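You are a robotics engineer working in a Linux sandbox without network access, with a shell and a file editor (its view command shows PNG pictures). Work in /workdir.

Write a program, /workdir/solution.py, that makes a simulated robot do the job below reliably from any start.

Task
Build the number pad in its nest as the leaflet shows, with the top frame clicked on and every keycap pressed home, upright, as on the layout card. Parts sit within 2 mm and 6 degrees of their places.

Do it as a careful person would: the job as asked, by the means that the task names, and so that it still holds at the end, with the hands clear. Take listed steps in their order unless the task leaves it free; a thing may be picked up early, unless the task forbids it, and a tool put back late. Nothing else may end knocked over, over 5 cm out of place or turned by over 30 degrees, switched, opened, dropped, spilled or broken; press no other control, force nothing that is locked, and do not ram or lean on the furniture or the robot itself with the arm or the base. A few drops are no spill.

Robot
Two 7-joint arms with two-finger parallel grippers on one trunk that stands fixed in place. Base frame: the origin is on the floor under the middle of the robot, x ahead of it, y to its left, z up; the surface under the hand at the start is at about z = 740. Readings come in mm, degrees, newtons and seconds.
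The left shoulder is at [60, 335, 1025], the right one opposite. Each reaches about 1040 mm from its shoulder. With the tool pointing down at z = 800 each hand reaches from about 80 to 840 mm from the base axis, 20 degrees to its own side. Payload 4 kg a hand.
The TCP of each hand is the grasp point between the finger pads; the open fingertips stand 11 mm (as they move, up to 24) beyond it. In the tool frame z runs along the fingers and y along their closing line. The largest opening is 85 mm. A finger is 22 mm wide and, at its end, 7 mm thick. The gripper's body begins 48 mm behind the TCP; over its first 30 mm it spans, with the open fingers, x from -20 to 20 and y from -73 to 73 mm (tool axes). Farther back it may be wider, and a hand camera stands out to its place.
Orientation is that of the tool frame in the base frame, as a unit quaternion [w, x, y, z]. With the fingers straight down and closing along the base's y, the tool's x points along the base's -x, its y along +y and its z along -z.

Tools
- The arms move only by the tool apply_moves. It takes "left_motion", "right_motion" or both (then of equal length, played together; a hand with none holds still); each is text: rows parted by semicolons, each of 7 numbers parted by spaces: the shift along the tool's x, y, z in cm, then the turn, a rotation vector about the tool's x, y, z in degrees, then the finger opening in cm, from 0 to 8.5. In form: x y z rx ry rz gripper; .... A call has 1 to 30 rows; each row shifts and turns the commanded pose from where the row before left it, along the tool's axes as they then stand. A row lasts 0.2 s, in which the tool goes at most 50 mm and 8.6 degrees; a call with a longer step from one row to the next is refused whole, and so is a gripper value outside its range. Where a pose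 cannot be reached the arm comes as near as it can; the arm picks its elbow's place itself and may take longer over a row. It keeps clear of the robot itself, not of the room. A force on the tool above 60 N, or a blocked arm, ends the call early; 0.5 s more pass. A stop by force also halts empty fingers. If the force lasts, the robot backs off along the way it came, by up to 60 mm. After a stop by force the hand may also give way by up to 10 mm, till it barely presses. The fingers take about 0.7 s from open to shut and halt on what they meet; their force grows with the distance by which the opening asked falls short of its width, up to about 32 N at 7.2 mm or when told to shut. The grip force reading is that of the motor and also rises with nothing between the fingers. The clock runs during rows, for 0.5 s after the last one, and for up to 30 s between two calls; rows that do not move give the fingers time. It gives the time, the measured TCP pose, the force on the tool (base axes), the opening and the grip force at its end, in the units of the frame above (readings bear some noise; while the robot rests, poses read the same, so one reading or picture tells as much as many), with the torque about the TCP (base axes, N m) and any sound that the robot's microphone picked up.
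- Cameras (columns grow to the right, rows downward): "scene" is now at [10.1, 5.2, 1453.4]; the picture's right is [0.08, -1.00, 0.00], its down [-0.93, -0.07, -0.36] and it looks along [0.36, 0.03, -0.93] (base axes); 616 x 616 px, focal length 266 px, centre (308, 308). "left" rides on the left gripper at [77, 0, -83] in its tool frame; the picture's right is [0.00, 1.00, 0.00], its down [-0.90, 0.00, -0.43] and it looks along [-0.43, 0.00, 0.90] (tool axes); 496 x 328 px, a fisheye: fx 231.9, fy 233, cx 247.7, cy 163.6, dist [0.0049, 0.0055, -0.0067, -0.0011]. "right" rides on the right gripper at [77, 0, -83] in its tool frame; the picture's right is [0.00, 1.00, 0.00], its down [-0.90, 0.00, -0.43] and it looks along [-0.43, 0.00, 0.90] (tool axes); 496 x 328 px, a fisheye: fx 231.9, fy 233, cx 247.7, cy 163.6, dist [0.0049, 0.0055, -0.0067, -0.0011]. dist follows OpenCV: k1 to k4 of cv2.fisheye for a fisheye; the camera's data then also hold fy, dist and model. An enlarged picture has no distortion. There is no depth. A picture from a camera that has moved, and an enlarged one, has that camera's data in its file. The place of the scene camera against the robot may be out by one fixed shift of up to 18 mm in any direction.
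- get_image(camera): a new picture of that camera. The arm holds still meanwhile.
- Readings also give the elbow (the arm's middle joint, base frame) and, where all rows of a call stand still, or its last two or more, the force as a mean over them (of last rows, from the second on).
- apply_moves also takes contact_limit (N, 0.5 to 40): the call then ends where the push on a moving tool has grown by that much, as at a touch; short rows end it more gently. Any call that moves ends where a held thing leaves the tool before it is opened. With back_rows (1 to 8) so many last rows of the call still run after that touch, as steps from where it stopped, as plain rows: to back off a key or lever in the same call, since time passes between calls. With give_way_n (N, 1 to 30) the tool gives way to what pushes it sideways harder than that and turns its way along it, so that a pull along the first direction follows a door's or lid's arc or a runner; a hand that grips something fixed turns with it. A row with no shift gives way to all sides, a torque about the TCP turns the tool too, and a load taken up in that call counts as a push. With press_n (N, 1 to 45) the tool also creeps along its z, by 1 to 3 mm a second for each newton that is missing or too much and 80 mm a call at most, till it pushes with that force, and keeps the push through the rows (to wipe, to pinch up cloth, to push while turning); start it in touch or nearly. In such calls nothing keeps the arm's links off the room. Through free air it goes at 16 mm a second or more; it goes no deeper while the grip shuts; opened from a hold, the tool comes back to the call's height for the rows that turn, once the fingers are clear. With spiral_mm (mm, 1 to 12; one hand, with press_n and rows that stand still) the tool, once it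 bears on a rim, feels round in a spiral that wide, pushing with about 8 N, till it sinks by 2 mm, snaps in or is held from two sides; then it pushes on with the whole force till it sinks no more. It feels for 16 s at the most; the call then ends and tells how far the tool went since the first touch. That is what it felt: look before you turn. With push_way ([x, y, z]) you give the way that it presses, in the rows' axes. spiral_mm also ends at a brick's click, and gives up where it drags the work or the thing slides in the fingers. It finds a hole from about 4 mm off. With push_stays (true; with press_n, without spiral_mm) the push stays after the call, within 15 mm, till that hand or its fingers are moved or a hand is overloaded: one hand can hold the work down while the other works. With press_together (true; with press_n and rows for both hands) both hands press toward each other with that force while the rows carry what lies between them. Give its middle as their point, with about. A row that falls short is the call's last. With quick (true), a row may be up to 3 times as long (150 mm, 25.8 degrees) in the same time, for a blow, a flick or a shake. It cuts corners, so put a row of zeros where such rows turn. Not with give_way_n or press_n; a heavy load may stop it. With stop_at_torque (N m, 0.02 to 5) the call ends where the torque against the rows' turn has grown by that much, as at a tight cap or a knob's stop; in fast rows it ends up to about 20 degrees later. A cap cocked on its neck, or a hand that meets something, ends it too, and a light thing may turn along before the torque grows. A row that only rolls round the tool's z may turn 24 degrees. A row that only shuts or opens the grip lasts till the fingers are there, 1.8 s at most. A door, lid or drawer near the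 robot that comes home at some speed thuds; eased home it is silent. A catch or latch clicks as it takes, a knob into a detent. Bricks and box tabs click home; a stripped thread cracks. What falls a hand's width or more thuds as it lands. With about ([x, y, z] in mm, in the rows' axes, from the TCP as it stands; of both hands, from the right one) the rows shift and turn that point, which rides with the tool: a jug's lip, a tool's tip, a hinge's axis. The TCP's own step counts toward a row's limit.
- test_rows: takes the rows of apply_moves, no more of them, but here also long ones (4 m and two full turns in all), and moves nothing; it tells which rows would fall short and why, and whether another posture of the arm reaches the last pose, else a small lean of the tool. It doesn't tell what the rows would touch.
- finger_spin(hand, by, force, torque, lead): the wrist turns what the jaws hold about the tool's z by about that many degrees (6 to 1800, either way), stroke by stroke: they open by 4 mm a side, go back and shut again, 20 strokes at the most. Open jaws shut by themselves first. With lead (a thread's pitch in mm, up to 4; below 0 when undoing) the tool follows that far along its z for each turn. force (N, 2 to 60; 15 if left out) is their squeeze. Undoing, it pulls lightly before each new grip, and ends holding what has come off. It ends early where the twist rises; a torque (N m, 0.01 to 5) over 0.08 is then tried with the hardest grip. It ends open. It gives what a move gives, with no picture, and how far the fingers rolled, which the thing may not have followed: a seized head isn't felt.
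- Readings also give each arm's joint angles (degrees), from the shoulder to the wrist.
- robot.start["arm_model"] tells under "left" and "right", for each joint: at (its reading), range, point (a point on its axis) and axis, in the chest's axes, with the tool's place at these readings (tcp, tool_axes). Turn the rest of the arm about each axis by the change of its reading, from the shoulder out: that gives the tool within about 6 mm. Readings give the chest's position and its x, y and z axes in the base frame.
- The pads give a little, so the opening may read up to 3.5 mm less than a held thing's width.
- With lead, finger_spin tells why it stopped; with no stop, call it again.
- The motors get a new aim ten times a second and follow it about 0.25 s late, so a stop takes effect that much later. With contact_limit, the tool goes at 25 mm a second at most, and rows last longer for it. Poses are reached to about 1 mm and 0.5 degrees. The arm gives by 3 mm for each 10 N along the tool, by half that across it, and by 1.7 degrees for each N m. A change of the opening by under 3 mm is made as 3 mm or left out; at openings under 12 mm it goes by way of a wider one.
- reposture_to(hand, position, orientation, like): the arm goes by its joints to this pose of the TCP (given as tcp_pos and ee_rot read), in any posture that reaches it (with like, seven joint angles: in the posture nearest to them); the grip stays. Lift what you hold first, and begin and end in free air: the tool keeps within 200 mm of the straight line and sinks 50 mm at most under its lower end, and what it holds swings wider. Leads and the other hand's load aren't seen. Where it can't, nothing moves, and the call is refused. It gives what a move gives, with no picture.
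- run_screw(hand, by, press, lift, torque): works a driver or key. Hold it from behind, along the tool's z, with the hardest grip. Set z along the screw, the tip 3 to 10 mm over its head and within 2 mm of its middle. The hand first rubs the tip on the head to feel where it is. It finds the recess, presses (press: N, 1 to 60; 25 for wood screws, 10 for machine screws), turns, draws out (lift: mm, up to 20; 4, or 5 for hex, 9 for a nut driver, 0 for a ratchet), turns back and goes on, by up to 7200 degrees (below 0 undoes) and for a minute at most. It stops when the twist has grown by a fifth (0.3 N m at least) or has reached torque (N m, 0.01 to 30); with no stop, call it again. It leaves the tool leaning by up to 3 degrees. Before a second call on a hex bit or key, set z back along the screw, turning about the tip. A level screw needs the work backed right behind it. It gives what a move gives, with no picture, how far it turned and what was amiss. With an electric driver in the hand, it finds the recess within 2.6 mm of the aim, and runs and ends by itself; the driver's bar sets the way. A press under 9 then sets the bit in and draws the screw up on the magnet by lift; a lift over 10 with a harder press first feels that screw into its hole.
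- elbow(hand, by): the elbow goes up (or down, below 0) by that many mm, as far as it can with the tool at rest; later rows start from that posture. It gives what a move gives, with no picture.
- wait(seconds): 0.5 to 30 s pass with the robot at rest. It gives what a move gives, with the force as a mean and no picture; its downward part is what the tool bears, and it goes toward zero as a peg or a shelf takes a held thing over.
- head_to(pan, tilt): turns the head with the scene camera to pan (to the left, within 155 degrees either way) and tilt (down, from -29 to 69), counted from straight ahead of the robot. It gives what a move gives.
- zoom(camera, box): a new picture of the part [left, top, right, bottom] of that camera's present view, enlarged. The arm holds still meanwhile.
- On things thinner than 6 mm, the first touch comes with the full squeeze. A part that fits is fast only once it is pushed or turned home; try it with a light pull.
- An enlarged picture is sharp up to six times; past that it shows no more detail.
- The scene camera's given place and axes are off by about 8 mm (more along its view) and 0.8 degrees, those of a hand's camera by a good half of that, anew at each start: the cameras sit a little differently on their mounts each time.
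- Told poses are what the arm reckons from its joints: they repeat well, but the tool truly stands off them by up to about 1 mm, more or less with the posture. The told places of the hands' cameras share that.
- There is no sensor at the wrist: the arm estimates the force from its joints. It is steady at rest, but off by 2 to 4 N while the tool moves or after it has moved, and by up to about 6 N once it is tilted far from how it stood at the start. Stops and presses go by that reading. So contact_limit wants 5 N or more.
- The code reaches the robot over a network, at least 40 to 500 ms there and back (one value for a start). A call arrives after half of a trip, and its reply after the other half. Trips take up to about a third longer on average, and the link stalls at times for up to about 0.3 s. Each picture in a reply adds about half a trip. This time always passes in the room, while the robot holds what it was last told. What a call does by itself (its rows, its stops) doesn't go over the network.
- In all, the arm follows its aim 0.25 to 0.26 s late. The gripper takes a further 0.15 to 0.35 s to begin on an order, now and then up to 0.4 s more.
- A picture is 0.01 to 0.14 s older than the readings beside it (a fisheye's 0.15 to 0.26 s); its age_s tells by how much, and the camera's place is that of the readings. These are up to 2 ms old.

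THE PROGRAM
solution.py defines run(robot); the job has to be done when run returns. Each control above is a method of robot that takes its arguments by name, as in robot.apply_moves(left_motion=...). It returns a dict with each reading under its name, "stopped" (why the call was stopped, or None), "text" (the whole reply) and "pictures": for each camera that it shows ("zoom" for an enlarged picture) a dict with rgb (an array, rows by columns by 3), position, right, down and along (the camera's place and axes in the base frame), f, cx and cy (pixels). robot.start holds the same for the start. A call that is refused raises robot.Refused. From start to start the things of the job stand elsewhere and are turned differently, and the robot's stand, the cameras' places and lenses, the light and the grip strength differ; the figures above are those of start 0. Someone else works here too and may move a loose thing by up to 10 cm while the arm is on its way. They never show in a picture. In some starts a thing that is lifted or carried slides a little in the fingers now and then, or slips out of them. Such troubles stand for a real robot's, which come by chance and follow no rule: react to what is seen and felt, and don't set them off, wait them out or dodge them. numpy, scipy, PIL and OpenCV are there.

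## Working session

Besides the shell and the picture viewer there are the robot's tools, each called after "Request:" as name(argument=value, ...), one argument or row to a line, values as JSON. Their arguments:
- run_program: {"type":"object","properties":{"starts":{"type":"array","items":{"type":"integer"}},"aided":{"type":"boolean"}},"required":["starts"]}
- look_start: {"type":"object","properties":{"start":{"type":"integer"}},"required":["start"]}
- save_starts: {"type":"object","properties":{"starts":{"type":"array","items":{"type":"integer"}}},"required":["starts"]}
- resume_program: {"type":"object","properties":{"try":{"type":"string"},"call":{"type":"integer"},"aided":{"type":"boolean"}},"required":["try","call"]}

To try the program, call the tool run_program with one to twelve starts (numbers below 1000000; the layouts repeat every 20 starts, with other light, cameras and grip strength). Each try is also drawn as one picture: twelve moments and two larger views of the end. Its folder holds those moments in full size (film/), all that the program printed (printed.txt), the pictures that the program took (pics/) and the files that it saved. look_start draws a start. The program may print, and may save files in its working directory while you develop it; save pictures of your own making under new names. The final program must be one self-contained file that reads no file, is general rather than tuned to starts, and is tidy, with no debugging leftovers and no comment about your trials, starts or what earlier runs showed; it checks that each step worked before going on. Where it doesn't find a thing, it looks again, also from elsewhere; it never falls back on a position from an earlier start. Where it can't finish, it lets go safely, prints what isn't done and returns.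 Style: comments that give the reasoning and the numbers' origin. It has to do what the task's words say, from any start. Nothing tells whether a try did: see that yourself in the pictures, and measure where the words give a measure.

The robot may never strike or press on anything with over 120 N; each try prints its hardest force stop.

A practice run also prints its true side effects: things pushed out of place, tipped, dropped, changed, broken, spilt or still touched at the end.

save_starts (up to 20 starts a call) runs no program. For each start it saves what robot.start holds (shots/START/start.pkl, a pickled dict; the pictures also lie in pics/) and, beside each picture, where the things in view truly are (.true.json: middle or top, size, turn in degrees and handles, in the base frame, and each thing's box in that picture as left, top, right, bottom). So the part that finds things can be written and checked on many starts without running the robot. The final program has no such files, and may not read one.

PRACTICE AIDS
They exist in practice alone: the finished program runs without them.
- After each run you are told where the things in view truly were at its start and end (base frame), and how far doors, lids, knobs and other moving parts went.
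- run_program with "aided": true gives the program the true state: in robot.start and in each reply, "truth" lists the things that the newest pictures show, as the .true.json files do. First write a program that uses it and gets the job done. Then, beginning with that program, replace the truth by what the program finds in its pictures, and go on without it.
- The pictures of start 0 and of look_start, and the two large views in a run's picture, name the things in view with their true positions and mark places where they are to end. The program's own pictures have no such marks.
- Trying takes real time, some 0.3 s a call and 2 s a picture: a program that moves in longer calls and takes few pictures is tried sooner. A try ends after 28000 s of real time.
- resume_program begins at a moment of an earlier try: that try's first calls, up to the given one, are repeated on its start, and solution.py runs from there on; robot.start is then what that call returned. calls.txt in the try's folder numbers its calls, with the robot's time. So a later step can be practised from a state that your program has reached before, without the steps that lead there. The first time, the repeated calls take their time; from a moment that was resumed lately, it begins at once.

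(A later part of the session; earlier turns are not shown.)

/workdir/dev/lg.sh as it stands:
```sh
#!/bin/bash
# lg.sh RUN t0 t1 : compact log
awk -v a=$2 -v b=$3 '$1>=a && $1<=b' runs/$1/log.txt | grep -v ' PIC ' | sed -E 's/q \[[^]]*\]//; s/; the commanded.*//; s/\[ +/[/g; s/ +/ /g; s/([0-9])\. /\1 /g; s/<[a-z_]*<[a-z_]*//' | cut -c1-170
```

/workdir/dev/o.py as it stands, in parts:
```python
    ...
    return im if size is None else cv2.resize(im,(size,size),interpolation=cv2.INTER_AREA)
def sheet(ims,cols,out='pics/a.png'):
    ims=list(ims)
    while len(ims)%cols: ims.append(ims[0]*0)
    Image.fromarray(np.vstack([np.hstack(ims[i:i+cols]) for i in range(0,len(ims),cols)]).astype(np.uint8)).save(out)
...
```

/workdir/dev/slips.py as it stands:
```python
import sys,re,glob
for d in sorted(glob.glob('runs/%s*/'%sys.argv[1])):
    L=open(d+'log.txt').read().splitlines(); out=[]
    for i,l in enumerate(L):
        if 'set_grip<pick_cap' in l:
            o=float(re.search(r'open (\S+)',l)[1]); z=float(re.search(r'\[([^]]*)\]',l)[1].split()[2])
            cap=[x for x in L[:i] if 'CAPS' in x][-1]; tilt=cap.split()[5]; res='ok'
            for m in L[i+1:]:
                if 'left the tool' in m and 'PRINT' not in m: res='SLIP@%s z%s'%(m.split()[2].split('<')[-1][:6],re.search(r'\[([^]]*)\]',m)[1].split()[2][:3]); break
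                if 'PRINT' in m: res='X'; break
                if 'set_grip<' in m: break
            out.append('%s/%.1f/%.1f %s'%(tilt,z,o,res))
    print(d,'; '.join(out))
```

```bash
cd /workdir; ls -d runs/012*; ls runs/012_start30 2>/dev/null; free -m | head -2; dev/lg.sh 012_start39 70 215
```

```text
runs/012_start25
runs/012_start26
runs/012_start28
runs/012_start30
runs/012_start35
runs/012_start36
runs/012_start38
runs/012_start39
runs/012_start40
log.txt
pics
printed.txt
solution.py
               total        used        free      shared  buff/cache   available
Mem:            3984         316        3741          13         101        3668
 70.2 l go [410.4 25.2 791.2] yaw -0 err [0.46 0.79 0.05] open 56.6 F [-0 1 -1.] 
 70.2 FIT place_layer 0.91 [409.93 25.33 775.31 -0.36 0.28 -0.16] d [-0.17 -0.06 0.14 0.32 0.23 -0.01]
 70.2 FIT refit_nest 0.99 [410.04 24.7 739.77 0 0.01 -0.21] d [0.72 0.08 -0.63 0 0.01 0.02]
 73.0 l go [410.6 24.3 785.1] yaw -0 err [0.18 -0.17 -0.56] open 56.6 F [-1 0 0.] 
 75.4 l lower [411 24.4 775.4] yaw -0 err [0.58 -0.07 0.63] open 56.6 F [-0 1 2.] 
 76.9 l set_grip [410.9 24 774.4] yaw -0 open 66.5 F [-0 -0 0.] 
 78.2 l rise [411.4 24.5 830.9] yaw -0 err [0.81 0.05 0.5 ] open 66.5 F [0 -0 1.] 
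 79.7 l go [409.2 24.7 830.2] yaw -0 err [-0.12 0.08 -0.2 ] open 69.2 F [1 0 1.] 
 79.7 FIT view_layer 0.88 [410.1 24.14 754.93 -0.06 -0.16 -0.5 ] d [0.78 0.52 -0.47 -0.06 -0.16 -0.28]
 79.7 FIT view_layer 0.44 [409.72 23.58 758.72 -2.17 -6.77 -1.86] d [0.41 -0.04 -2.68 -2.04 0.44 -1.77]
 79.7 RET lay True 
 79.7 == lay blue dome sheet
 83.6 l park [330.6 430 999.4] yaw 45 err [0.6 0 -0.6] open 69.2 F [-2 0 -0.] 
 83.6 FIT find_layer 1.00 [339.93 184.11 754.68 -0 -0 10.69] d [1.11 1.49 -2.72 -0 -0 -1.31]
 87.5 l go [339.5 183.4 830.4] yaw 11 err [-0.43 -0.71 0 ] open 69.2 F [0 1 -0.] 
 87.5 FIT view_layer 1.00 [339.87 183.82 756.34 0.06 0.11 10.62] d [-1.06 -0.28 1.66 0.05 0.12 -0.08]
 87.5 FIT view_layer 1.00 [339.86 183.82 756.37 0.08 0.12 10.62] d [-1.07 -0.29 -4.32 -1.26 7.21 -0.07]
 89.2 l go [339.8 183.5 786.6] yaw 11 err [-0.07 -0.32 0.26] open 69.2 F [-0 0 1.] 
 91.1 l lower [339.8 183.8 772.4] yaw 11 err [-0.07 -0.02 0.06] open 69.2 F [1 0 2.] 
 92.8 l set_grip [339.8 183.8 772.5] yaw 11 open 56.2 F [1 0 2.] 
 94.9 l rise [339.8 183.3 830.8] yaw 11 err [-0.05 -0.52 0.4 ] open 56.6 F [0 -0 -0.] 
 96.9 l travel [408.6 24 829.6] yaw -0 err [-0.62 -0.63 -0.8 ] open 54.3 F [-1 -1 2.] 
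 97.9 l go [408.6 24.5 818.7] yaw -0 err [-0.62 -0.13 27.14] open 54.3 F [0 -1 2.] stopped in row 1 (left hand): the held thing left the tool
 97.9 PRINT the blue dome sheet: stopped in row 1 (left hand): the held thing left the tool
 99.0 l rise<module> [408.9 24.6 830.4] yaw -0 err [0.3 0.1 0 ] open 54.3 F [2 -2 -0.] 
 99.0 == lay blue dome sheet
 102.1 l park [330.2 430.7 1000.3] yaw 45 err [0.2 0.7 0.3] open 54.3 F [0 -2 0.] 
 102.1 FIT find_layer 0.37 [228.53 401.78 757.68 0 -0 0.17] d [-0.79 0.16 0.28 0 -0 0.17]
 102.1 FIT find_layer 0.85 [412.24 22.26 760.78 0 -0 -0.9 ] d [-1.58 0.64 3.38 0 -0 -0.9 ]
 107.4 l go [408.5 24.5 829.7] yaw -0 err [-0.82 -0.12 -0.7 ] open 69.2 F [-0 0 1.] 
 107.4 FIT view_layer 1.00 [408.44 21.75 764.56 -0.01 -4.59 -1.03] d [-4.8 0.49 3.78 -0.04 -4.59 -0.13]
 107.4 FIT view_layer 0.50 [417.88 21.58 765.53 0.16 -5.08 -1.02] d [4.64 0.32 -1.25 0.24 2.11 -0.1 ]
 109.2 l go [408.9 25 794.5] yaw -0 err [-0.42 0.38 -0.06] open 69.2 F [1 -1 0.] 
 111.1 l lower [408.9 24.7 780.2] yaw -0 err [-0.42 0.08 -0.36] open 69.2 F [1 -1 -0.] 
 112.6 l set_grip [409.2 24.6 780.5] yaw -0 open 54.7 F [1 -2 -0.] 
 114.5 l rise [408.9 25 830.7] yaw -0 err [-0.31 0.36 0.3 ] open 54.7 F [1 -1 0.] 
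 116.0 l set_grip [408.9 25.1 830.5] yaw -0 open 69.5 F [0 -1 0.] 
 116.0 PRINT the blue dome sheet: not in the fingers
 116.0 == lay blue dome sheet
 119.2 l park [329 430.2 999.8] yaw 45 err [-1 0.2 -0.2] open 69.5 F [0 -1 -1.] 
 119.2 FIT find_layer 0.38 [228.6 402.04 757.29 0 -0 0.18] d [-0.72 0.42 -0.11 0 -0 0.18]
 119.2 FIT find_layer 0.85 [410.96 24.91 761.48 0 -0 -0.19] d [0.14 0.29 4.08 0 -0 -0.19]
 124.6 l go [408.8 24.5 829.3] yaw -0 err [-0.52 -0.12 -1.1 ] open 69.5 F [1 1 0.] 
 124.6 FIT view_layer 1.00 [407.92 24.52 764.35 -0.03 -4.58 -0.31] d [-4.04 0.61 2.87 -0.04 -4.58 -0.11]
 124.6 FIT view_layer 0.49 [418.28 24.45 765.35 0.14 -4.85 -0.29] d [6.32 0.54 -2.13 0.16 2.35 -0.09]
 126.3 l go [409.3 23.7 794.4] yaw -0 err [-0.02 -0.92 0.05] open 69.5 F [1 1 1.] 
 128.2 l lower [409.2 25 780 ] yaw -0 err [-0.12 0.38 -0.35] open 69.5 F [1 -0 3.] 
 129.9 l set_grip [409.3 24.9 780.3] yaw -0 open 54.7 F [1 -1 4.] 
 131.8 l rise [409.8 24.6 830.4] yaw -0 err [0.51 -0.11 0 ] open 55.1 F [-1 -0 -1.] 
 133.3 l set_grip [409.6 24.6 829.9] yaw -0 open 68.8 F [-1 -0 -1.] 
 133.3 PRINT the blue dome sheet: not in the fingers
 133.3 == lay blue dome sheet
 136.6 l park [329.8 430.7 1001.1] yaw 45 err [-0.2 0.7 1.1] open 68.8 F [1 -2 1.] 
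 136.6 FIT find_layer 0.37 [228.53 401.86 757.59 0 -0 0.16] d [-0.79 0.24 0.19 0 -0 0.16]
 136.6 FIT find_layer 0.85 [411.78 24.81 760.97 0 -0 -0.22] d [-2.04 0.19 3.57 0 -0 -0.22]
 141.9 l go [409.6 24.8 830 ] yaw -0 err [0.28 0.18 -0.4 ] open 68.8 F [0 -1 -0.] 
 141.9 FIT view_layer 1.00 [408.01 24.18 764.57 0.06 -4.57 -0.3 ] d [-4.77 0.37 3.61 0.05 -4.57 -0.08]
 141.9 FIT view_layer 0.50 [417.53 24.12 765.53 0.15 -4.95 -0.29] d [4.76 0.31 -1.44 0.17 2.25 -0.06]
 143.6 l go [409.5 24.4 794 ] yaw -0 err [0.18 -0.22 -0.57] open 68.8 F [1 1 -0.] 
 145.5 l lower [409 25.1 780.2] yaw -0 err [-0.32 0.48 -0.37] open 68.8 F [1 -0 1.] 
 147.8 l set_grip [409.2 25.2 780.2] yaw 0 open 55.5 F [1 -1 0.] 
 148.8 l rise [409.2 25.1 785.6] yaw -0 err [-0.04 0.36 -44.8 ] open 54.7 F [0 -1 0.] stopped in row 1 (left hand): the held thing left the tool
 148.8 PRINT the blue dome sheet: stopped in row 1 (left hand): the held thing left the tool
 150.0 l rise<module> [409.6 25.1 830.7] yaw -0 err [0.4 0 0.3] open 54.7 F [0 -1 -1.] 
 150.0 == lay blue dome sheet
 153.2 l park [329.5 430.6 1000.4] yaw 45 err [-0.5 0.6 0.4] open 54.7 F [-1 -1 1.] 
 153.2 FIT find_layer 0.37 [228.53 401.91 757.5 0 -0 0.18] d [-0.79 0.29 0.1 0 -0 0.18]
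 153.2 FIT find_layer 0.75 [411.3 25.08 753.78 -0 0 -0.48] d [1.98 0.46 -3.62 -0 0 -0.48]
 158.6 l go [409.6 24.3 829.4] yaw -0 err [0.28 -0.32 -1 ] open 69.5 F [-1 -1 0.] heard: thud
 158.6 FIT view_layer 0.90 [411.42 24.56 754.36 -0.24 0.43 -0.34] d [-0.88 0.48 0.58 -0.24 0.44 0.13]
 158.6 FIT view_layer 0.60 [411.68 25.12 756.09 -7.88 -3.94 -1.5 ] d [-0.62 1.04 -3.7 -7.76 3.28 -1.51]
 158.6 RET lay True 
 158.6 == lay top frame
 162.5 l park [329.8 430.6 1000.1] yaw 45 err [-0.2 0.6 0.1] open 69.5 F [-0 -1 0.] 
 162.5 FIT find_layer 0.46 [286.98 351.68 756.6 -0 -0 10.47] d [2.17 -0.44 -0.8 -0 -0 -1.53]
 162.5 FIT find_layer 0.25 [391.65 12 755.43 -0 0 -0.6 ] d [0.34 -0.62 -1.97 -0 0 -0.6 ]
 162.5 FIT find_layer 0.18 [398.78 -220.07 756.36 -0 0 -0.62] d [-0.03 0.31 -1.04 -0 0 -0.62]
 162.5 FIT find_layer 0.47 [287.16 351.86 756.19 -0 -0 10.55] d [-0.16 -0.26 -1.21 -0 -0 -1.45]
 162.5 FIT find_layer 0.20 [373.7 14.96 757.92 -0 0 -91.7 ] d [-2.12 -0.66 0.52 -0 0 0.3 ]
 171.6 l go [352.5 24.3 948.8] yaw 0 err [-0.15 -0.32 -1.6 ] open 85.1 F [1 -0 1.] 
 171.6 FIT find_layer 0.26 [447.25 31.69 758.7 0 -0 -0.63] d [-2.57 -0.43 1.3 0 -0 -0.63]
 175.7 l park [330.5 430.2 1000.4] yaw 45 err [0.5 0.2 0.4] open 85.1 F [-1 -1 1.] 
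 178.4 r go [352.7 -235.1 950 ] yaw -0 err [0.05 0.28 -0.4 ] open 85.1 F [0 -1 2.] 
 178.4 FIT find_layer 0.14 [380.06 -155.3 758.86 0 -0 0.24] d [-0.76 -0.92 1.46 0 -0 0.24]
 178.4 PRINT the top frame: not found
 178.4 == lay top frame
 181.8 r park [329.8 -430.1 999.7] yaw -45 err [-0.2 -0.1 -0.3] open 85.1 F [1 -1 1.] 
 181.8 FIT find_layer 0.47 [286.9 351.71 756.58 -0 -0 10.5 ] d [2.09 -0.41 -0.82 -0 -0 -1.5 ]
 181.8 FIT find_layer 0.28 [392.06 12.11 754.88 -0 0 -0.09] d [0.74 -0.51 -2.52 -0 0 -0.09]
 181.8 FIT find_layer 0.18 [398.74 -220.04 756.42 -0 0 -0.61] d [-0.08 0.34 -0.98 -0 0 -0.61]
 181.8 FIT find_layer 0.47 [287.16 351.85 756.18 -0 -0 10.54] d [-0.16 -0.27 -1.22 -0 -0 -1.46]
 181.8 FIT find_layer 0.18 [374.39 15.9 756.77 -0 0 -90.79] d [-1.43 0.28 -0.63 0 0 1.21]
 190.5 l go [353.3 24.9 950.4] yaw 0 err [0.65 0.28 0 ] open 85.1 F [1 0 2.] 
 190.5 FIT find_layer 0.21 [447.11 31.75 759.62 0 -0 -0.71] d [-2.7 -0.37 2.22 0 -0 -0.71]
 195.2 l park [330.4 429.1 1000.1] yaw 45 err [0.4 -0.9 0.1] open 85.1 F [-0 -1 -1.] 
 197.9 r go [353.5 -234.8 950.2] yaw -0 err [0.85 0.58 -0.2 ] open 85.1 F [0 -2 0.] 
 197.9 FIT find_layer 0.09 [362.18 -188.76 757.45 -0 -0 -179.98] d [-0.64 0.12 0.05 -0 0 0.02]
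 197.9 PRINT the top frame: not found
 197.9 == lay top frame
 201.3 r park [329.8 -430.7 1000.5] yaw -45 err [-0.2 -0.7 0.5] open 85.1 F [0 -0 -1.] 
 201.3 FIT find_layer 0.47 [286.95 351.62 756.74 -0 -0 10.49] d [2.13 -0.5 -0.66 -0 -0 -1.51]
 201.3 FIT find_layer 0.23 [392.04 12.05 755.13 -0 0 0.14] d [0.72 -0.57 -2.27 -0 0 0.14]
 201.3 FIT find_layer 0.18 [398.65 -220 756.56 -0 -0 -0.52] d [-0.17 0.38 -0.84 -0 -0 -0.52]
 201.3 FIT find_layer 0.46 [272.4 349.1 756.2 0 -0 -169.47] d [0.08 -0.02 -1.2 -0 -0 -1.47]
 201.3 FIT find_layer 0.19 [373.72 15.23 757.71 -0 0 -91.93] d [-2.1 -0.39 0.31 -0 0 0.07]
 210.9 l go [352.9 25 950.9] yaw 0 err [0.25 0.38 0.5 ] open 85.1 F [1 -2 0.] 
 210.9 FIT find_layer 0.21 [446.76 31.59 760.15 0 -0 -0.46] d [-3.06 -0.53 2.75 0 -0 -0.46]
```

View /workdir/runs/012_start39/film.png

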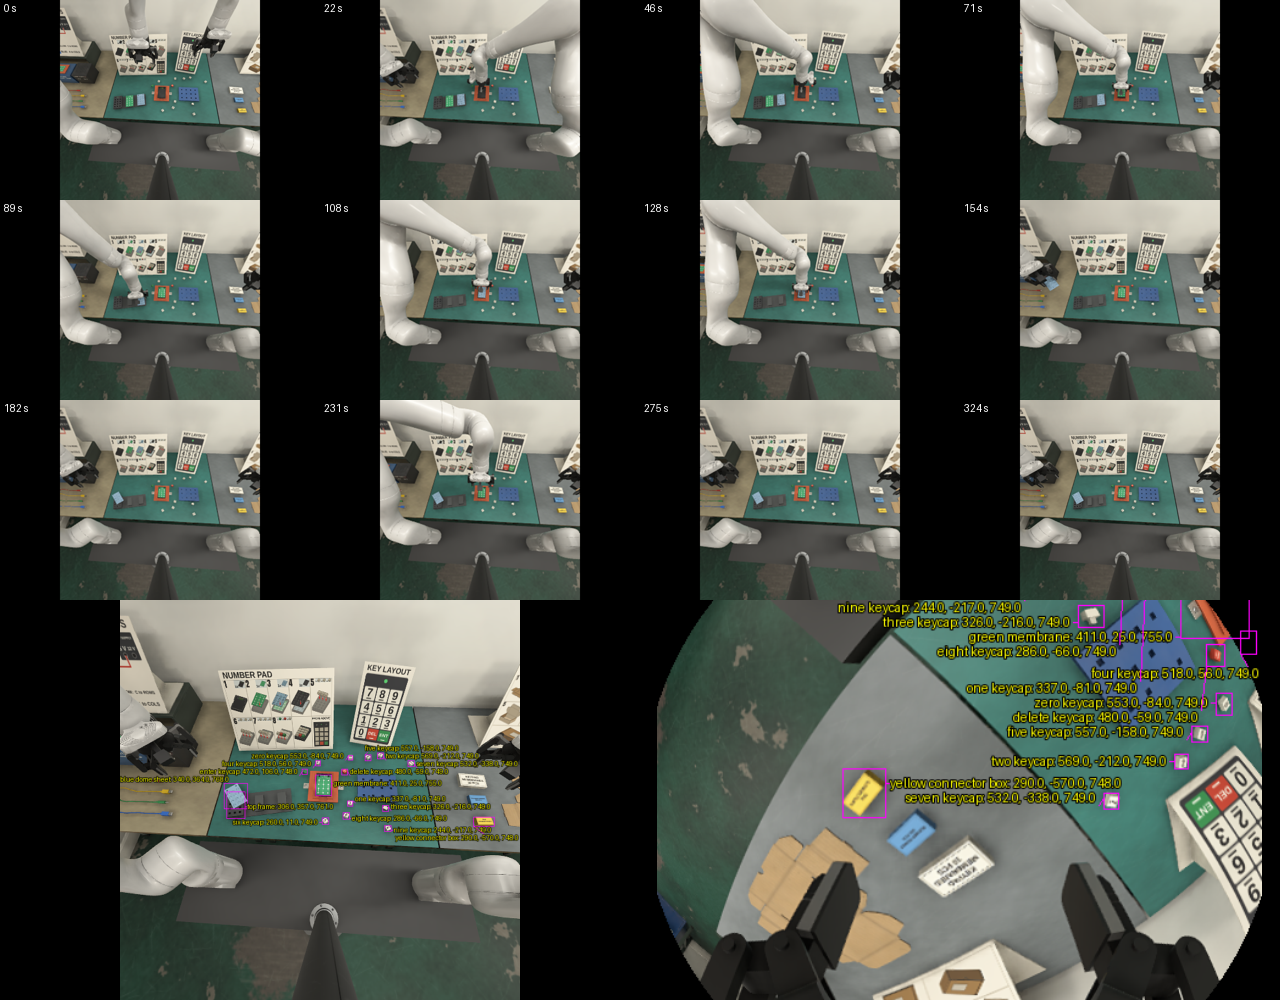

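```bash
cd /workdir; for d in runs/012*; do echo $d $(stat -c %y $d/solution.py | cut -c12-19) $(stat -c %y $d/log.txt | cut -c12-19) $(ls $d/pics | wc -l) $(tail -1 $d/log.txt | cut -c1-70) ; tail -n 3 $d/printed.txt | cut -c1-150; done; stat -c %y solution.py; df -h /workdir | tail -1; du -sh runs; dmesg 2>/dev/null | tail -3
```

```text
runs/012_start25 21:28:26 23:25:07 848 3605.9 PIC 420 left hand_views<survey<fit_key
key 1: not found
key 1: not found
key 1: not found
runs/012_start26 21:28:00 22:00:26 184 715.1 PIC 88 scene overview<scene_views<survey
key ENT: not where it was
key ENT: not where it was
key ENT: not where it was
runs/012_start28 21:27:35 21:55:45 138 581.5 cpu 148.604952757
The number pad is built.
runs/012_start30 21:27:35 22:11:46 216 840.5 PIC 104 scene overview<scene_views<survey
key 8: not where it was
key 8: not where it was
runs/012_start35 21:27:59 21:39:12 124 410.8 r rise<set_down<fit_key [517.2 80.8 830. ] yaw -138 err [-0.
key 4: stopped in row 13 (left hand): the held thing left the tool; the commanded pose is now the measured one
key 4: stopped in row 6 (right hand): the held thing left the tool; the commanded pose is now the measured one
runs/012_start36 21:27:35 22:25:37 286 1303.3 PIC 139 scene overview<scene_views<survey
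key 2: not where it was
key 2: not where it was
key 2: not where it was
runs/012_start38 21:28:01 21:39:34 120 418.0 PIC 56 right insert<fit_key<<module>
key 5: not in the fingers
runs/012_start39 21:27:34 21:34:54 172 324.1 cpu 35.224506100999996
the top frame: not found
Stopped: gave up on the top frame
Not done: top frame, 7, 8, 9, 4, 5, 6, 1, 2, 3, 0, DEL, ENT
runs/012_start40 21:28:00 22:25:26 312 1327.6 PIC 152 scene overview<scene_views<survey
key ENT: not where it was
key ENT: not in the fingers
key ENT: not found
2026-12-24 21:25:37.440995249 +0000
/dev/vda        252G  2.8G   79G   4% /
1.4G	runs
```

```bash
cd /workdir
for s in 25 26 30 35 36 38 40; do echo "## $s"; grep 'PRINT' runs/012_start$s/log.txt | sed -E 's/; the comm.*//; s/stopped in row//; s/PRINT //; s/ +/ /g; s/the held thing //' | head -14 | tr '\n' '|'; echo; done; ls runs/012_start26/pics | head -4; cat runs/012_start26/pics/$(ls runs/012_start26/pics | grep json | sed -n 20p); python3 dev/slips.py 012
```

```text
## 25
 434.0 key 1: 9 (right hand): left the tool| 631.5 key 1: not where it was| 951.4 key 1: not where it was|1204.9 key 1: not where it was|1441.5 key 1: not where it was|1633.7 key 1: not where it was|1843.1 key 1: not where it was|2044.0 key 1: not where it was|2214.9 key 1: not found|2393.3 key 1: not found|2594.3 key 1: not found|2815.9 key 1: not where it was|3029.4 key 1: not found|3230.8 key 1: not found|
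## 26
 537.1 key ENT: not where it was| 641.5 key ENT: not where it was| 680.4 key ENT: not where it was| 710.5 key ENT: not where it was|
## 30
 521.2 key 8: not where it was| 836.5 key 8: not where it was|
## 35
 304.8 key 4: 13 (left hand): left the tool| 355.3 key 4: 6 (right hand): left the tool|
## 36
 432.2 key 2: 5 (right hand): left the tool| 676.5 key 2: not where it was|1025.2 key 2: not where it was|1296.0 key 2: not where it was|
## 38
 289.6 key 5: not in the fingers|
## 40
 815.3 key ENT: not where it was|1135.0 key ENT: not in the fingers|1321.1 key ENT: not found|
000_left.json
000_left.png
000_right.json
000_right.png
{"position": [26.9, -2.8, 1466.6], "right": [-0.0341, -0.9994, 0.0], "down": [-0.8536, 0.0292, -0.5202], "along": [0.5198, -0.0178, -0.8541], "f": 1233.0, "cx": 602.8, "cy": 286.0, "age_s": 0.103}runs/012_start25/ 0/777.5/16.1 ok; 0/777.7/16.1 ok; 0/778.0/16.1 ok; 0/778.1/16.1 ok; 0/773.9/17.1 ok; 0/777.8/16.1 ok; 0/777.5/16.1 ok; 0/778.0/16.1 SLIP@fit_ke z829
runs/012_start26/ 0/777.6/16.0 ok; 0/778.0/16.0 ok; 0/777.1/16.0 ok; 0/778.3/16.0 ok; 0/777.4/16.0 ok; 0/778.5/16.0 ok; 0/777.2/16.0 ok; 0/775.7/16.8 ok; 0/778.7/16.0 ok; 0/776.9/16.5 ok; 0/777.7/16.0 ok; 0/777.5/16.5 ok; 0/777.1/16.5 ok
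runs/012_start28/ 0/778.9/16.6 ok; 0/777.7/15.9 ok; 0/778.0/15.9 ok; 0/777.6/15.9 ok; 0/778.2/15.9 ok; 0/778.1/15.9 ok; 0/778.0/15.9 ok; 0/777.8/15.9 ok; 0/778.5/15.9 ok; 0/777.7/15.9 ok; 0/777.6/15.9 ok; 0/779.0/15.9 ok; 0/778.4/15.9 ok
runs/012_start30/ 0/777.7/16.0 ok
runs/012_start35/ 0/777.3/16.0 ok; 0/776.1/16.3 ok; 0/777.3/16.0 ok; 0/777.3/16.0 ok; 48/775.4/18.1 ok; 0/777.0/16.0 SLIP@fit_ke z829; 180/806.7/8.0 SLIP@fit_ke z829; 97/788.7/18.1 ok
runs/012_start36/ 0/778.1/16.1 ok; 0/778.3/16.1 ok; 0/777.6/16.1 ok; 0/777.6/16.1 ok; 0/777.9/16.1 ok; 0/778.0/16.1 ok; 97/775.2/17.9 ok; 48/775.7/17.9 ok; 0/777.8/16.1 ok; 0/778.1/16.1 SLIP@fit_ke z830
runs/012_start38/ 0/777.9/15.9 ok; 0/777.8/15.9 ok; 0/777.2/16.5 ok; 0/777.7/15.9 ok; 97/775.6/0.0 ok; 97/775.7/29.9 X; 97/774.8/18.0 ok; 97/775.2/18.0 ok; 48/775.5/18.0 ok; 0/777.5/16.5 ok
runs/012_start39/ 
runs/012_start40/ 0/777.1/16.0 ok; 0/777.8/16.0 ok; 0/777.2/16.0 ok; 0/777.3/16.0 ok; 0/777.8/16.0 ok; 0/777.5/16.0 ok; 0/777.5/16.0 ok; 0/778.0/16.0 ok; 0/777.9/16.0 ok; 0/776.7/16.0 ok; 0/777.1/16.3 ok; 0/775.3/16.6 ok; 0/777.2/16.0 ok; 97/810.4/0.0 ok; 97/810.8/30.1 X
```

```bash
cd /workdir; cat > dev/lg.sh <<'E'
#!/bin/bash
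# lg.sh RUN t0 t1 [grep-pattern]: compact log
awk -v a=$2 -v b=$3 '$1>=a && $1<=b' runs/$1/log.txt | grep -E "${4:-.}" | sed -E 's/q \[[^]]*\]//; s/; the commanded.*//; s/F \[[^]]*\]//; s/\[ +/[/g; s/ +/ /g; s/([0-9])\. /\1 /g; s/<[a-z_<>]*//; s/err \[[^]]*\]//; s/stopped in row//; s/the held thing //' | awk '/ PIC /{p=$3; next} {print $0 (p!=""?" #"p:""); p=""}' | cut -c1-${W:-170}
E
ls runs/012_start26/pics | sed -n 7,12p; echo "#26"; dev/lg.sh 012_start26 500 712 'CAPS z[0-9]* .|PRINT|==|PIC|set_grip|RET' | W=150 cut -c1-200; echo "#35"; dev/lg.sh 012_start35 296 412 'CAPS z[0-9]* .|PRINT|==|PIC|set_grip|RET|left the|rise<pick|lower'| cut -c1-200
```

```text
003_zoom.json
003_zoom.png
006_zoom.json
006_zoom.png
008_zoom.json
008_zoom.png
#26
 505.6 CAPS z740 DEL r 0 1.22 [568.4 -262.9 739.9] #60
 511.2 r set_grip [568.4 -263.3 777.5] yaw -46 open 16.5 
 522.3 r set_grip [424.2 -75.4 804.5] yaw -0 open 24.8  #61
 523.8 RET insert True 
 525.3 RET in_holes {'DEL'}  #62
 532.4 RET press True 
 532.4 RET fit_key True 
 532.4 == fit_key ENT
 537.1 PRINT key ENT: not where it was #63
 537.1 == fit_key ENT
 541.5 CAPS z740 None r 180 0.54 [388.6 -24.5 757 ]; None w 180 0.51 [391.9 -99.3 757 ] #66
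 541.5 CAPS z740 ENT g 0 1.06 [534.1 -177.5 740.5]; None w 97 0.53 [616.7 -162.3 749.5] #68
 594.7 CAPS z740 ENT g 0 1.05 [532.4 -177.9 739.9] #69
 601.6 r set_grip [532.2 -178.2 777.1] yaw 149 open 16.5 
 614.0 r set_grip [424.6 -92.1 807 ] yaw -90 open 24.8  #70
 615.4 RET insert True 
 616.9 RET in_holes set()  #71
 616.9 RET fit_key False 
 616.9 == fit_key ENT
 619.0 RET in_holes set()  #72
 622.8 CAPS z740 ENT g 0 0.62 [424.3 -98.9 764.2]; None r 180 0.53 [392.9 -24.7 749 ]; None w 180 0.52 [391.9 -99.3 757 ] #75
 641.5 PRINT key ENT: not where it was #76
 641.5 == fit_key ENT
 646.4 CAPS z740 ENT g 0 0.62 [424.3 -98.9 764.2]; None r 180 0.54 [388.6 -24.5 757 ]; None w 180 0.51 [486.1 77.4 757.4]; None w 180 0.51 [392 -99.3 756.9] #79
 674.7 CAPS z740 None g 180 0.69 [422 -102.5 762 ] #80
 680.4 PRINT key ENT: not where it was #81
 680.4 == fit_key ENT
 683.8 CAPS z740 ENT g 0 0.62 [424.3 -98.9 764.3]; None r 180 0.53 [392.8 -24.7 749.1]; None w 180 0.51 [391.9 -99.3 757 ] #84
 710.5 PRINT key ENT: not where it was #85
 710.5 == fit_key ENT
#35
 298.2 l lower [533.4 94.7 777 ] yaw -2  open 30.0 
 299.8 l set_grip [533.4 94.7 777 ] yaw -2 open 16.0 
 301.4 l rise [532.9 95.1 829.6] yaw -2  open 16.0 
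 304.8 l travel [410.9 -5.3 829.5] yaw 90  open 0.0  13 (left hand): left the tool
 304.8 PRINT key 4:  13 (left hand): left the tool
 304.8 == fit_key 4
 306.0 RET in_holes set()  #42
 309.3 CAPS z740 2 w 0 1.22 [233.9 -126.2 739.8]; None w 180 0.92 [398.9 -14.7 764 ] #44
 309.3 CAPS z740 6 w 0 1.22 [218.2 95.7 739.8]; None w 180 0.91 [398.7 -14.7 764.4]; None w 180 0.61 [476.5 61.6 739.8]; None r 180 0.55 [347.3 25.9 739.8] #45
 309.3 CAPS z740 5 w 0 1.19 [275.6 -318.9 739.8] #46
 309.3 CAPS z740 0 w 0 1.21 [517.6 -215.5 739.8]; DEL r 0 1.07 [570.1 -80.7 739.8]; ENT g 0 0.98 [553.1 -126.1 739.8]; None w 180 0.92 [398.9 -14.7 764 ] #47
 309.3 CAPS z740 3 w 0 1.23 [473.7 61.8 739.8]; 1 w 0 1.22 [547.3 31.4 739.8]; None w 180 0.92 [398.9 -14.7 764 ]; None r 180 0.54 [456.9 -65.1 757.9] #48
 346.8 CAPS z740 None w 180 0.93 [397.2 -14.8 769.8] #50
 350.5 r lower [398 -14.8 806.6] yaw -41  open 29.6 
 352.0 r set_grip [398 -14.7 806.7] yaw -41 open 8.0 
 353.2 r rise [397.3 -14.8 830.3] yaw -41  open 8.0 
 355.3 r travel [533.7 94.8 829.5] yaw -3  open 0.0  6 (right hand): left the tool
 355.3 PRINT key 4:  6 (right hand): left the tool
 355.3 == fit_key 4
 358.7 CAPS z740 2 w 0 1.22 [233.9 -126.1 739.8]; None w 97 0.89 [409.5 -198.4 747.8] #52
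 358.7 CAPS z740 6 w 0 1.20 [218.2 95.7 739.8]; None w 180 0.61 [476.5 61.6 739.8]; None r 180 0.53 [347.3 25.8 739.8] #53
 358.7 CAPS z740 5 w 0 1.19 [275.6 -318.9 739.8] #54
 358.7 CAPS z740 0 w 0 1.21 [517.6 -215.5 739.8]; DEL r 0 1.08 [570.1 -80.7 739.8]; ENT g 0 0.97 [553 -126.1 739.8]; None w 97 0.89 [413.8 -200.8 739.8] #55
 358.7 CAPS z740 3 w 0 1.23 [473.7 61.8 739.8]; 1 w 0 1.21 [547.7 31.2 739.8]; None r 180 0.54 [456.9 -65.1 757.9]; None r 180 0.51 [457.1 25.6 757.4] #56
 395.9 CAPS z740 None w 97 0.78 [408.6 -197.2 752.6] #58
 399.7 r lower [408.4 -197.5 788.3] yaw -132  open 30.0 
 401.1 r set_grip [408.5 -197.5 788.7] yaw -132 open 18.1 
 402.6 r rise [408.4 -197.2 830.5] yaw -132  open 18.1 
 407.7 r lower [517.2 80.9 769.1] yaw -138  open 18.1 
 408.9 r set_grip [517.6 80.9 769 ] yaw -138 open 29.6 
```

```bash
cd /workdir; cat > dev/p.py <<'E'
# python3 dev/p.py cols size RUN n[:x,y,r].. : raw pictures of a run by PIC number
import sys,glob,cv2,numpy as np
ims=[];S=int(sys.argv[2])
for a in sys.argv[3:]:
    if '_start' in a: d=a; F=sorted(glob.glob(f'runs/{a}/pics/*_zoom.png'),key=lambda f:int(f.split('/')[-1].split('_')[0])); continue
    n,*c=a.split(':'); im=cv2.imread(F[int(n)])
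    if c: x,y,r=map(int,c[0].split(',')); im=cv2.getRectSubPix(im,(2*r,2*r),(x,y))
    im=cv2.resize(im,(S,S),interpolation=cv2.INTER_AREA if len(im)>S else cv2.INTER_CUBIC); cv2.putText(im,f'{d[9:]}:{n}',(2,14),0,.5,(0,255,255)); ims.append(im)
c=int(sys.argv[1])
while len(ims)%c: ims.append(ims[0]*0)
cv2.imwrite('pics/a.png',np.vstack([np.hstack(ims[i:i+c]) for i in range(0,len(ims),c)]))
E
dev/lg.sh 012_start26 601 617 | cut -c1-170; echo '#40';  dev/lg.sh 012_start40 560 816 'CAPS z[0-9]* .|PRINT|==|PIC|set_grip|RET|left the|FIT' | tail -22| cut -c1-170;  python3 dev/p.py 4 320 012_start26 63 69 70 71 75 76 80 81
```

```text
 601.6 r set_grip [532.2 -178.2 777.1] yaw 149 open 16.5 
 603.6 r rise [532.8 -178.1 829.4] yaw 149  open 16.5 
 607.6 r travel [423.4 -95.4 829.5] yaw -89  open 16.5 
 609.1 r go [423.3 -94.7 814.9] yaw -90  open 16.5 
 609.1 FIT insert 0.99 [423.29 -95.23 794.69 0.38 0.46 1.2 ] d [-0.48 -0.02 0.51 0.35 0.57 -0.86] #70
 609.1 FIT refit_nest 0.92 [459.98 -73.92 741.1 0 0.33 0.19] d [0.57 1.52 1.2 0 0.33 -0.3 ]
 610.9 r go [424.3 -92.1 810.7] yaw -90  open 16.0 
 612.5 r lower [424.6 -92.2 807 ] yaw -90  open 16.0 
 614.0 r set_grip [424.6 -92.1 807 ] yaw -90 open 24.8 
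 615.4 r insert [424 -92.4 820.3] yaw -90  open 24.8 
 615.4 RET insert True 
 616.9 r go [423.8 -95.2 834.2] yaw -90  open 0.0 
 616.9 RET in_holes set()  #71
 616.9 RET fit_key False 
 616.9 == fit_key ENT
#40
 628.2 CAPS z740 None g 97 0.57 [353.6 6.3 750.1]; None r 180 0.54 [475.5 25.3 763 ] #81
 638.4 CAPS z740 None g 180 0.61 [370.6 8.1 769.7] #82
 646.8 CAPS z740 None g 0 0.64 [363.8 6.8 780.3]; None r 180 0.59 [342.7 22.6 770.8] #83
 668.5 CAPS z740 None w 180 0.60 [354.3 236.4 757 ]; None r 180 0.54 [348.2 75.6 740 ] #85
 688.3 CAPS z740 None w 97 0.57 [611.8 -79.5 757 ]; None w 180 0.52 [386.9 -26.3 745.5] #87
 709.0 CAPS z740 None w 180 0.58 [386.9 75.6 740 ]; None r 180 0.52 [468.5 77.2 742.2] #88
 815.3 PRINT key ENT: not where it was #91
 815.3 == fit_key ENT
```

View /workdir/pics/a.png

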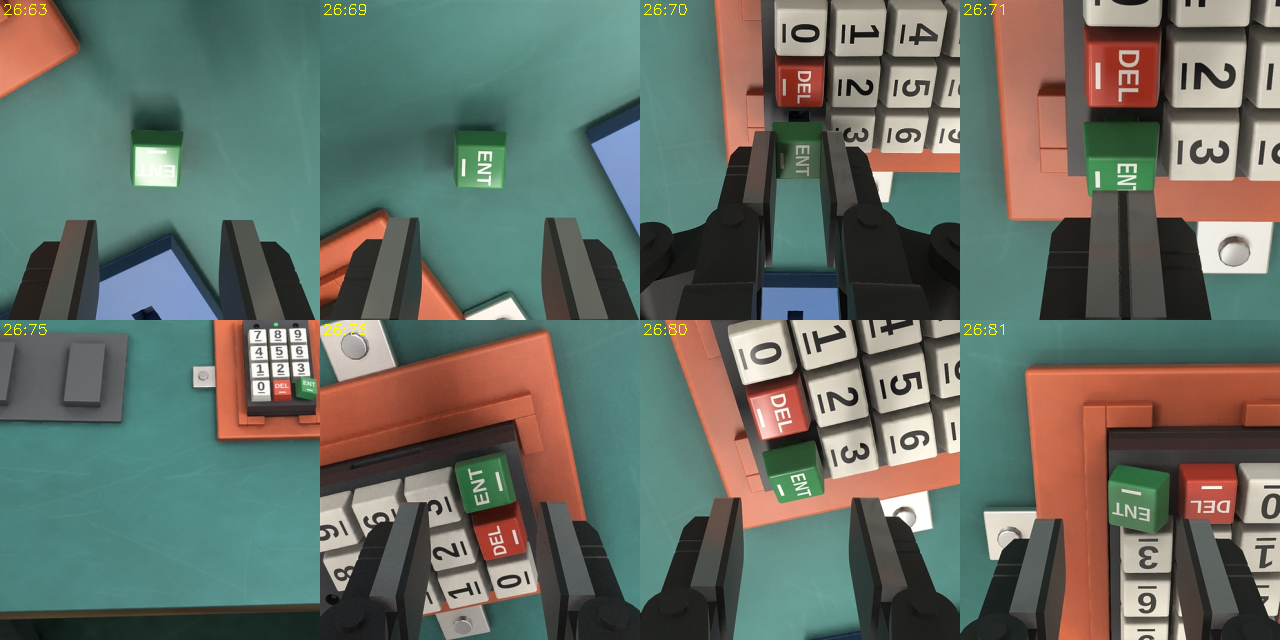

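```bash
cd /workdir; P='CAPS z[0-9]* .|PRINT|==|PIC|set_grip|RET in_h|left the|FIT (ins|refit)|lower'
echo '#40';  dev/lg.sh 012_start40 530 600 "$P" | tail -12| cut -c1-150; echo '#25';  dev/lg.sh 012_start25 425 640 "$P" | cut -c1-190 | head -14;  echo '#36';  dev/lg.sh 012_start36 428 680 "$P" | cut -c1-190 | head -14
```

```text
#40
 530.2 r set_grip [375.3 6.9 806.3] yaw -180 open 25.3 
 533.2 RET in_holes set()  #64
 533.2 == fit_key ENT
 535.3 RET in_holes set()  #65
#25
 428.0 r lower [431.7 -143.8 777.8] yaw -73  open 30.1 
 429.5 r set_grip [431.8 -143.8 778 ] yaw -73 open 16.1 
 434.0 r travel [533.3 28.2 829.7] yaw -6  open 0.0  9 (right hand): left the tool
 434.0 PRINT key 1:  9 (right hand): left the tool
 434.0 == fit_key 1
 435.6 RET in_holes set()  #48
 439.9 CAPS z740 None r 180 0.53 [610.6 66.3 749.8] #50
 439.9 CAPS z740 None r 180 0.50 [497.8 75.9 740.1] #51
 439.9 CAPS z740 0 w 0 1.22 [391.1 -283.1 740.1]; 3 w 0 1.11 [559.9 -303.2 740.1] #52
 439.9 CAPS z740 2 w 0 1.13 [717.8 -118.9 740.1]; ENT g 0 0.79 [668.8 -62.3 740.1]; None w 97 0.52 [789.3 -85.7 749 ] #53
 439.9 CAPS z740 None r 180 0.50 [491.6 -24.7 748.6] #54
 439.9 CAPS z740 3 w 0 1.10 [559.8 -303.2 740.1]; DEL r 0 1.00 [661.6 -321.5 740.1] #55
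 439.9 CAPS z740 0 w 0 1.22 [391.1 -283.1 740.1] #60
 439.9 CAPS z740 2 w 0 1.16 [717.9 -118.9 740.1] #61
#36
 428.9 r lower [373.6 -429.2 778.1] yaw -134  open 29.9 
 430.4 r set_grip [373.5 -429.2 778.1] yaw -134 open 16.1 
 432.2 r rise [373.8 -429.2 830.6] yaw -134  open 0.0  5 (right hand): left the tool
 432.2 PRINT key 2:  5 (right hand): left the tool
 432.2 == fit_key 2
 435.4 CAPS z740 0 w 0 1.22 [284.3 -124.1 740.3]; None w 48 0.54 [349.2 -83.8 740.3] #54
 435.4 CAPS z740 None r 180 0.53 [341.1 -24.6 756.2] #55
 435.4 CAPS z740 DEL r 0 1.17 [518.5 -78 740.3]; ENT g 0 1.03 [618.4 -180.9 740.3] #57
 435.4 CAPS z740 3 w 0 1.23 [543.9 87.6 740.3]; DEL r 0 1.16 [518.6 -78 740.3]; None r 180 0.51 [458.3 -24.5 757.8] #58
 435.4 CAPS z740 ENT g 0 1.02 [618.3 -180.9 740.3] #65
 435.4 CAPS z740 3 w 0 1.23 [543.9 87.6 740.3]; None r 48 0.57 [523.2 -80.3 740.3] #66
 513.2 CAPS z740 None r 180 0.53 [353.2 -20.4 750.3]; None r 180 0.53 [465.5 -20.6 753 ] #69
 520.8 CAPS z740 None r 180 0.54 [342.4 -78.6 770.7] #70
 528.1 CAPS z740 0 w 0 1.20 [285.7 -123.5 740.3] #71
```

```bash
cd /workdir; P='CAPS z[0-9]* .|PRINT|==|PIC|set_grip|RET in_h|left the|FIT (ins|refit)|lower'
echo '#30';  dev/lg.sh 012_start30 170 525 "$P" | cut -c1-260 | head -30; echo '#38';  dev/lg.sh 012_start38 275 325 "$P" | cut -c1-190 | head -14
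```

```text
#30
 198.9 CAPS z740 None r 180 0.60 [524.8 25.1 762 ] #35
 206.1 CAPS z740 None w 180 0.51 [402.6 -26.1 747.5] #36
 213.0 CAPS z740 None r 180 0.64 [394 22 769.5]; None w 180 0.55 [541 -65.7 740.2] #37
 223.2 CAPS z740 1 w 0 1.16 [305.8 -35 740.2]; 6 w 0 1.15 [470 -76.9 740.2]; 9 w 0 1.13 [331.3 -88.6 740.2]; 2 w 0 1.09 [332.6 -236.8 740.2]; None w 180 0.67 [364 -203.5 
 236.3 CAPS z740 None r 180 0.52 [399.2 78.1 740.2] #39
 246.1 CAPS z740 7 w 0 1.19 [557.7 -215.6 740.2]; 0 w 0 1.17 [585.6 12.6 740.2]; 4 w 0 1.16 [644.2 -100.9 740.2]; 6 w 0 1.16 [470.4 -76.4 740.2]; 5 w 0 1.10 [535.7 -64.8 
 261.5 CAPS z740 0 w 0 1.11 [586.4 14.2 740.2]; DEL r 0 1.08 [517.5 156.2 740.2]; None r 180 0.55 [518 78.9 748.5]; None w 180 0.54 [438.7 75 740.2]; None w 180 0.53 [439
 271.7 CAPS z740 3 w 0 1.19 [522 -322.6 740.2]; 7 w 0 1.17 [558.3 -216.5 740.2]; ENT g 0 0.98 [447 -326.4 740.2] #42
 288.6 == fit_key 7 #43
 303.1 CAPS z740 7 w 0 1.19 [557.9 -216.1 739.7] #44
 306.0 r lower [558.1 -215.6 777.7] yaw -69  open 29.6 
 307.4 r set_grip [558 -215.6 777.7] yaw -69 open 16.0 
 312.2 FIT insert 0.99 [481.7 44.18 795.71 -0.18 -0.47 -0.65] d [-0.25 0.21 0.09 -0.32 -0.31 0.55] #45
 312.2 FIT refit_nest 0.67 [460.14 24.18 739.74 0.05 0.08 0.08] d [-0.32 -0.63 0.04 0.05 0.08 0.11]
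 314.8 r lower [481.2 43.9 805.2] yaw -90  open 16.0 
 315.9 r set_grip [481.1 43.9 805 ] yaw -90 open 24.8 
 318.3 RET in_holes {'7'}  #46
 323.4 == fit_key 8
 326.8 CAPS z740 6 w 0 1.20 [470.4 -75.5 740.2]; 2 w 0 1.19 [333.2 -235.5 740.2]; 1 w 0 1.18 [304.6 -34.9 740.2]; 9 w 0 1.18 [330.5 -87.9 740.2]; None r 180 0.87 [364.6 -
 326.8 CAPS z740 DEL r 0 1.09 [516.8 156.2 740.2]; None w 180 0.63 [306.2 -35.7 740.2]; None r 180 0.52 [397.7 75.6 740.2] #49
 326.8 CAPS z740 2 w 0 1.16 [333.3 -235.4 740.2]; 3 w 0 1.11 [523.5 -320.8 740.2]; ENT g 0 0.89 [447.8 -324.4 740.2]; None r 180 0.86 [364.5 -202.6 740.2] #50
 326.8 CAPS z740 6 w 0 1.20 [470.4 -75.4 740.2]; 5 w 0 1.14 [536.3 -63.3 740.2]; 4 w 0 1.12 [647.2 -99 740.2]; 0 w 0 1.10 [586.5 14.5 740.2] #51
 326.8 CAPS z740 0 w 0 1.16 [586.5 14.5 740.2]; DEL r 0 1.07 [516.7 156.2 740.2] #52
 326.8 CAPS z740 3 w 0 1.10 [523.5 -320.7 740.2]; ENT g 0 0.92 [447.8 -324.3 740.2] #53
 326.8 CAPS z740 None w 180 0.67 [306.2 -35.4 740.2]; None w 97 0.63 [332.8 -235 740.2] #56
 326.8 CAPS z740 4 w 0 1.11 [647.2 -99 740.2]; 0 w 0 1.11 [586.5 14.5 740.2] #59
 326.8 CAPS z740 0 w 0 1.12 [586.5 14.5 740.2] #60
 399.0 CAPS z740 None r 180 0.60 [524.8 25.4 762.5] #62
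 407.9 CAPS z740 None w 180 0.51 [401.7 -25.8 745.5] #63
 415.6 CAPS z740 None r 180 0.59 [393.9 34.9 769.6]; None w 180 0.55 [540.7 -65.7 740.2] #64
#38
 275.5 RET in_holes {'4'}  #38
 280.9 == fit_key 5
 283.1 CAPS z740 None w 97 0.81 [539.9 -252.6 740 ] #39
 286.8 r lower [540.5 -252.7 775.7] yaw -158  open 29.9 
 288.2 r set_grip [540.5 -252.5 775.6] yaw -158 open 0.0 
 289.6 r set_grip [540.5 -252.6 775.7] yaw -158 open 29.9 
 289.6 PRINT key 5: not in the fingers
 290.8 == fit_key 5
 294.4 CAPS z740 0 w 0 1.22 [325.9 -172.8 739.8]; None g 48 1.14 [413.1 -241 739.8] #41
 294.4 CAPS z740 1 w 0 1.24 [332.3 -94.8 739.8]; None r 180 0.53 [393.2 -73.2 748.3] #42
 294.4 CAPS z740 6 w 0 1.23 [299 -408.5 739.8]; 2 w 0 1.19 [446 -482.2 739.8] #43
 294.4 CAPS z740 3 w 0 1.24 [575.9 -150.2 739.8]; DEL r 0 1.16 [525.4 -214.6 739.8]; None g 48 1.14 [413.2 -241.1 739.8]; None w 97 0.93 [606.8 -184.7 739.8] #44
 294.4 CAPS z740 3 w 0 1.24 [576 -150.2 739.8]; None r 180 0.55 [505.9 -72.9 757.4] #45
 294.4 CAPS z740 2 w 0 1.18 [446 -482.1 739.8] #46
```

```bash
cd /workdir; dev/lg.sh 012_start40 518 532 'FIT|lower|set_grip'; python3 dev/p.py 4 330 012_start40 63 64 82 83 012_start25 53 54 66 67 012_start36 54 69 012_start30 48 38
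```

```text
 518.0 r set_grip [541.9 1.4 777.2] yaw 80 open 16.0 
 525.3 FIT insert 0.99 [373.57 6.51 794.91 -0.01 0.54 0.64] d [-0.21 -0.36 0.29 0.05 -0.29 -0.48]
 525.3 FIT refit_nest 0.98 [411.26 25.93 740.81 -0.19 0.02 -0.02] d [0.95 0.62 0.91 -0.19 0.02 0.08]
 528.9 r lower [375.6 6.9 806.8] yaw -180  open 16.0 
 530.2 r set_grip [375.3 6.9 806.3] yaw -180 open 25.3 
```

View /workdir/pics/a.png

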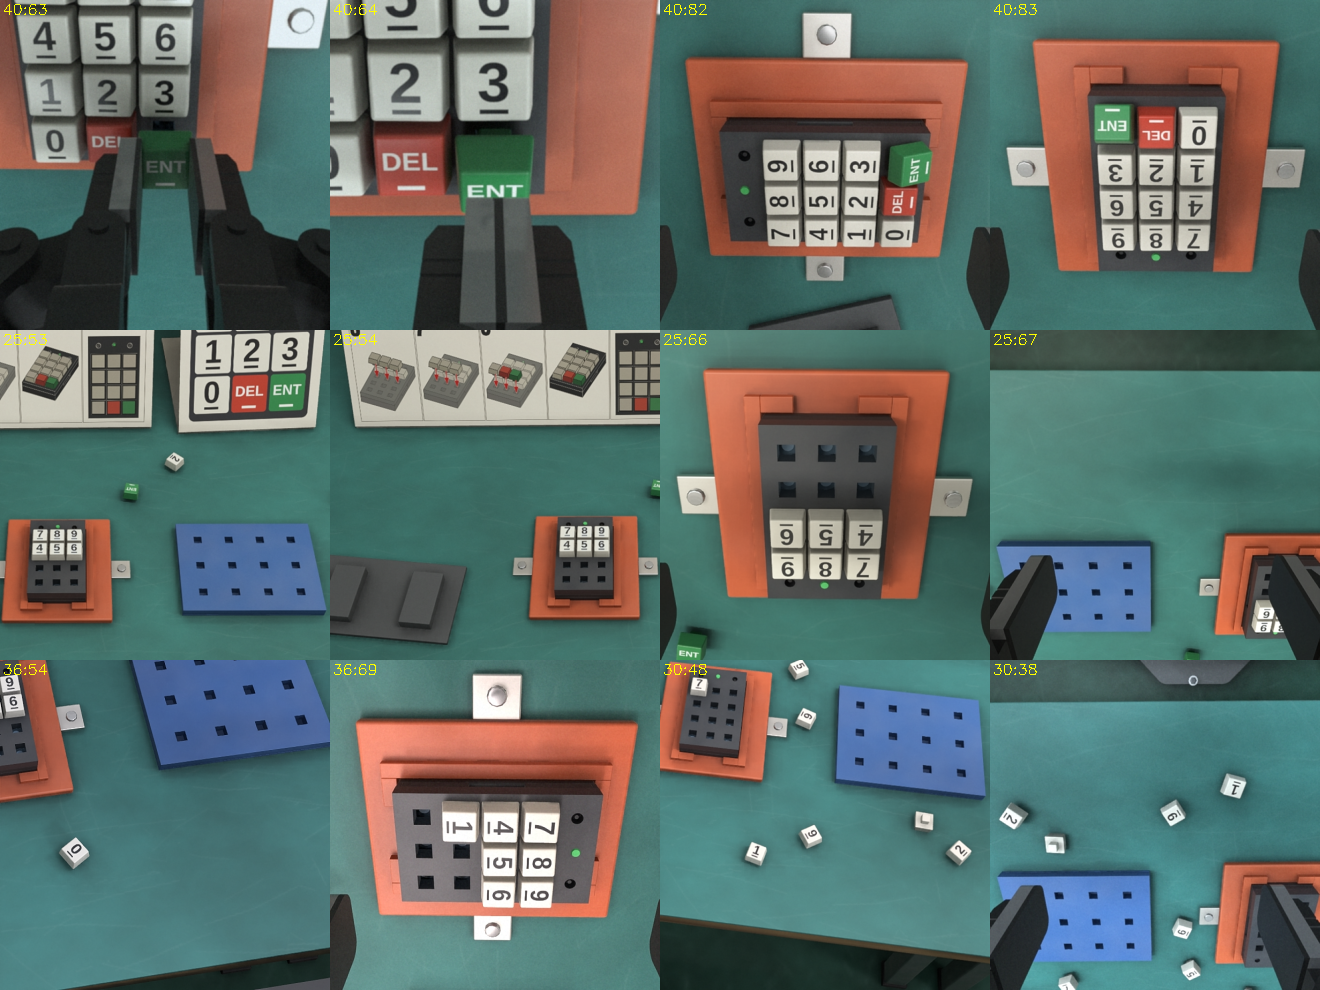

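```bash
cd /workdir; python3 dev/p.py 2 616 012_start25 49 012_start36 53 ; grep -h "PIC 4[89] \|PIC 50 " runs/012_start25/log.txt;  grep -h "PIC 5[34] " runs/012_start36/log.txt
```

```text
 435.6 PIC 48 right in_holes<fit_key<<module>
 439.9 PIC 49 scene overview<survey<fit_key
 439.9 PIC 50 scene overview<scene_views<survey
 435.4 PIC 53 scene overview<survey<fit_key
 435.4 PIC 54 scene overview<scene_views<survey
```

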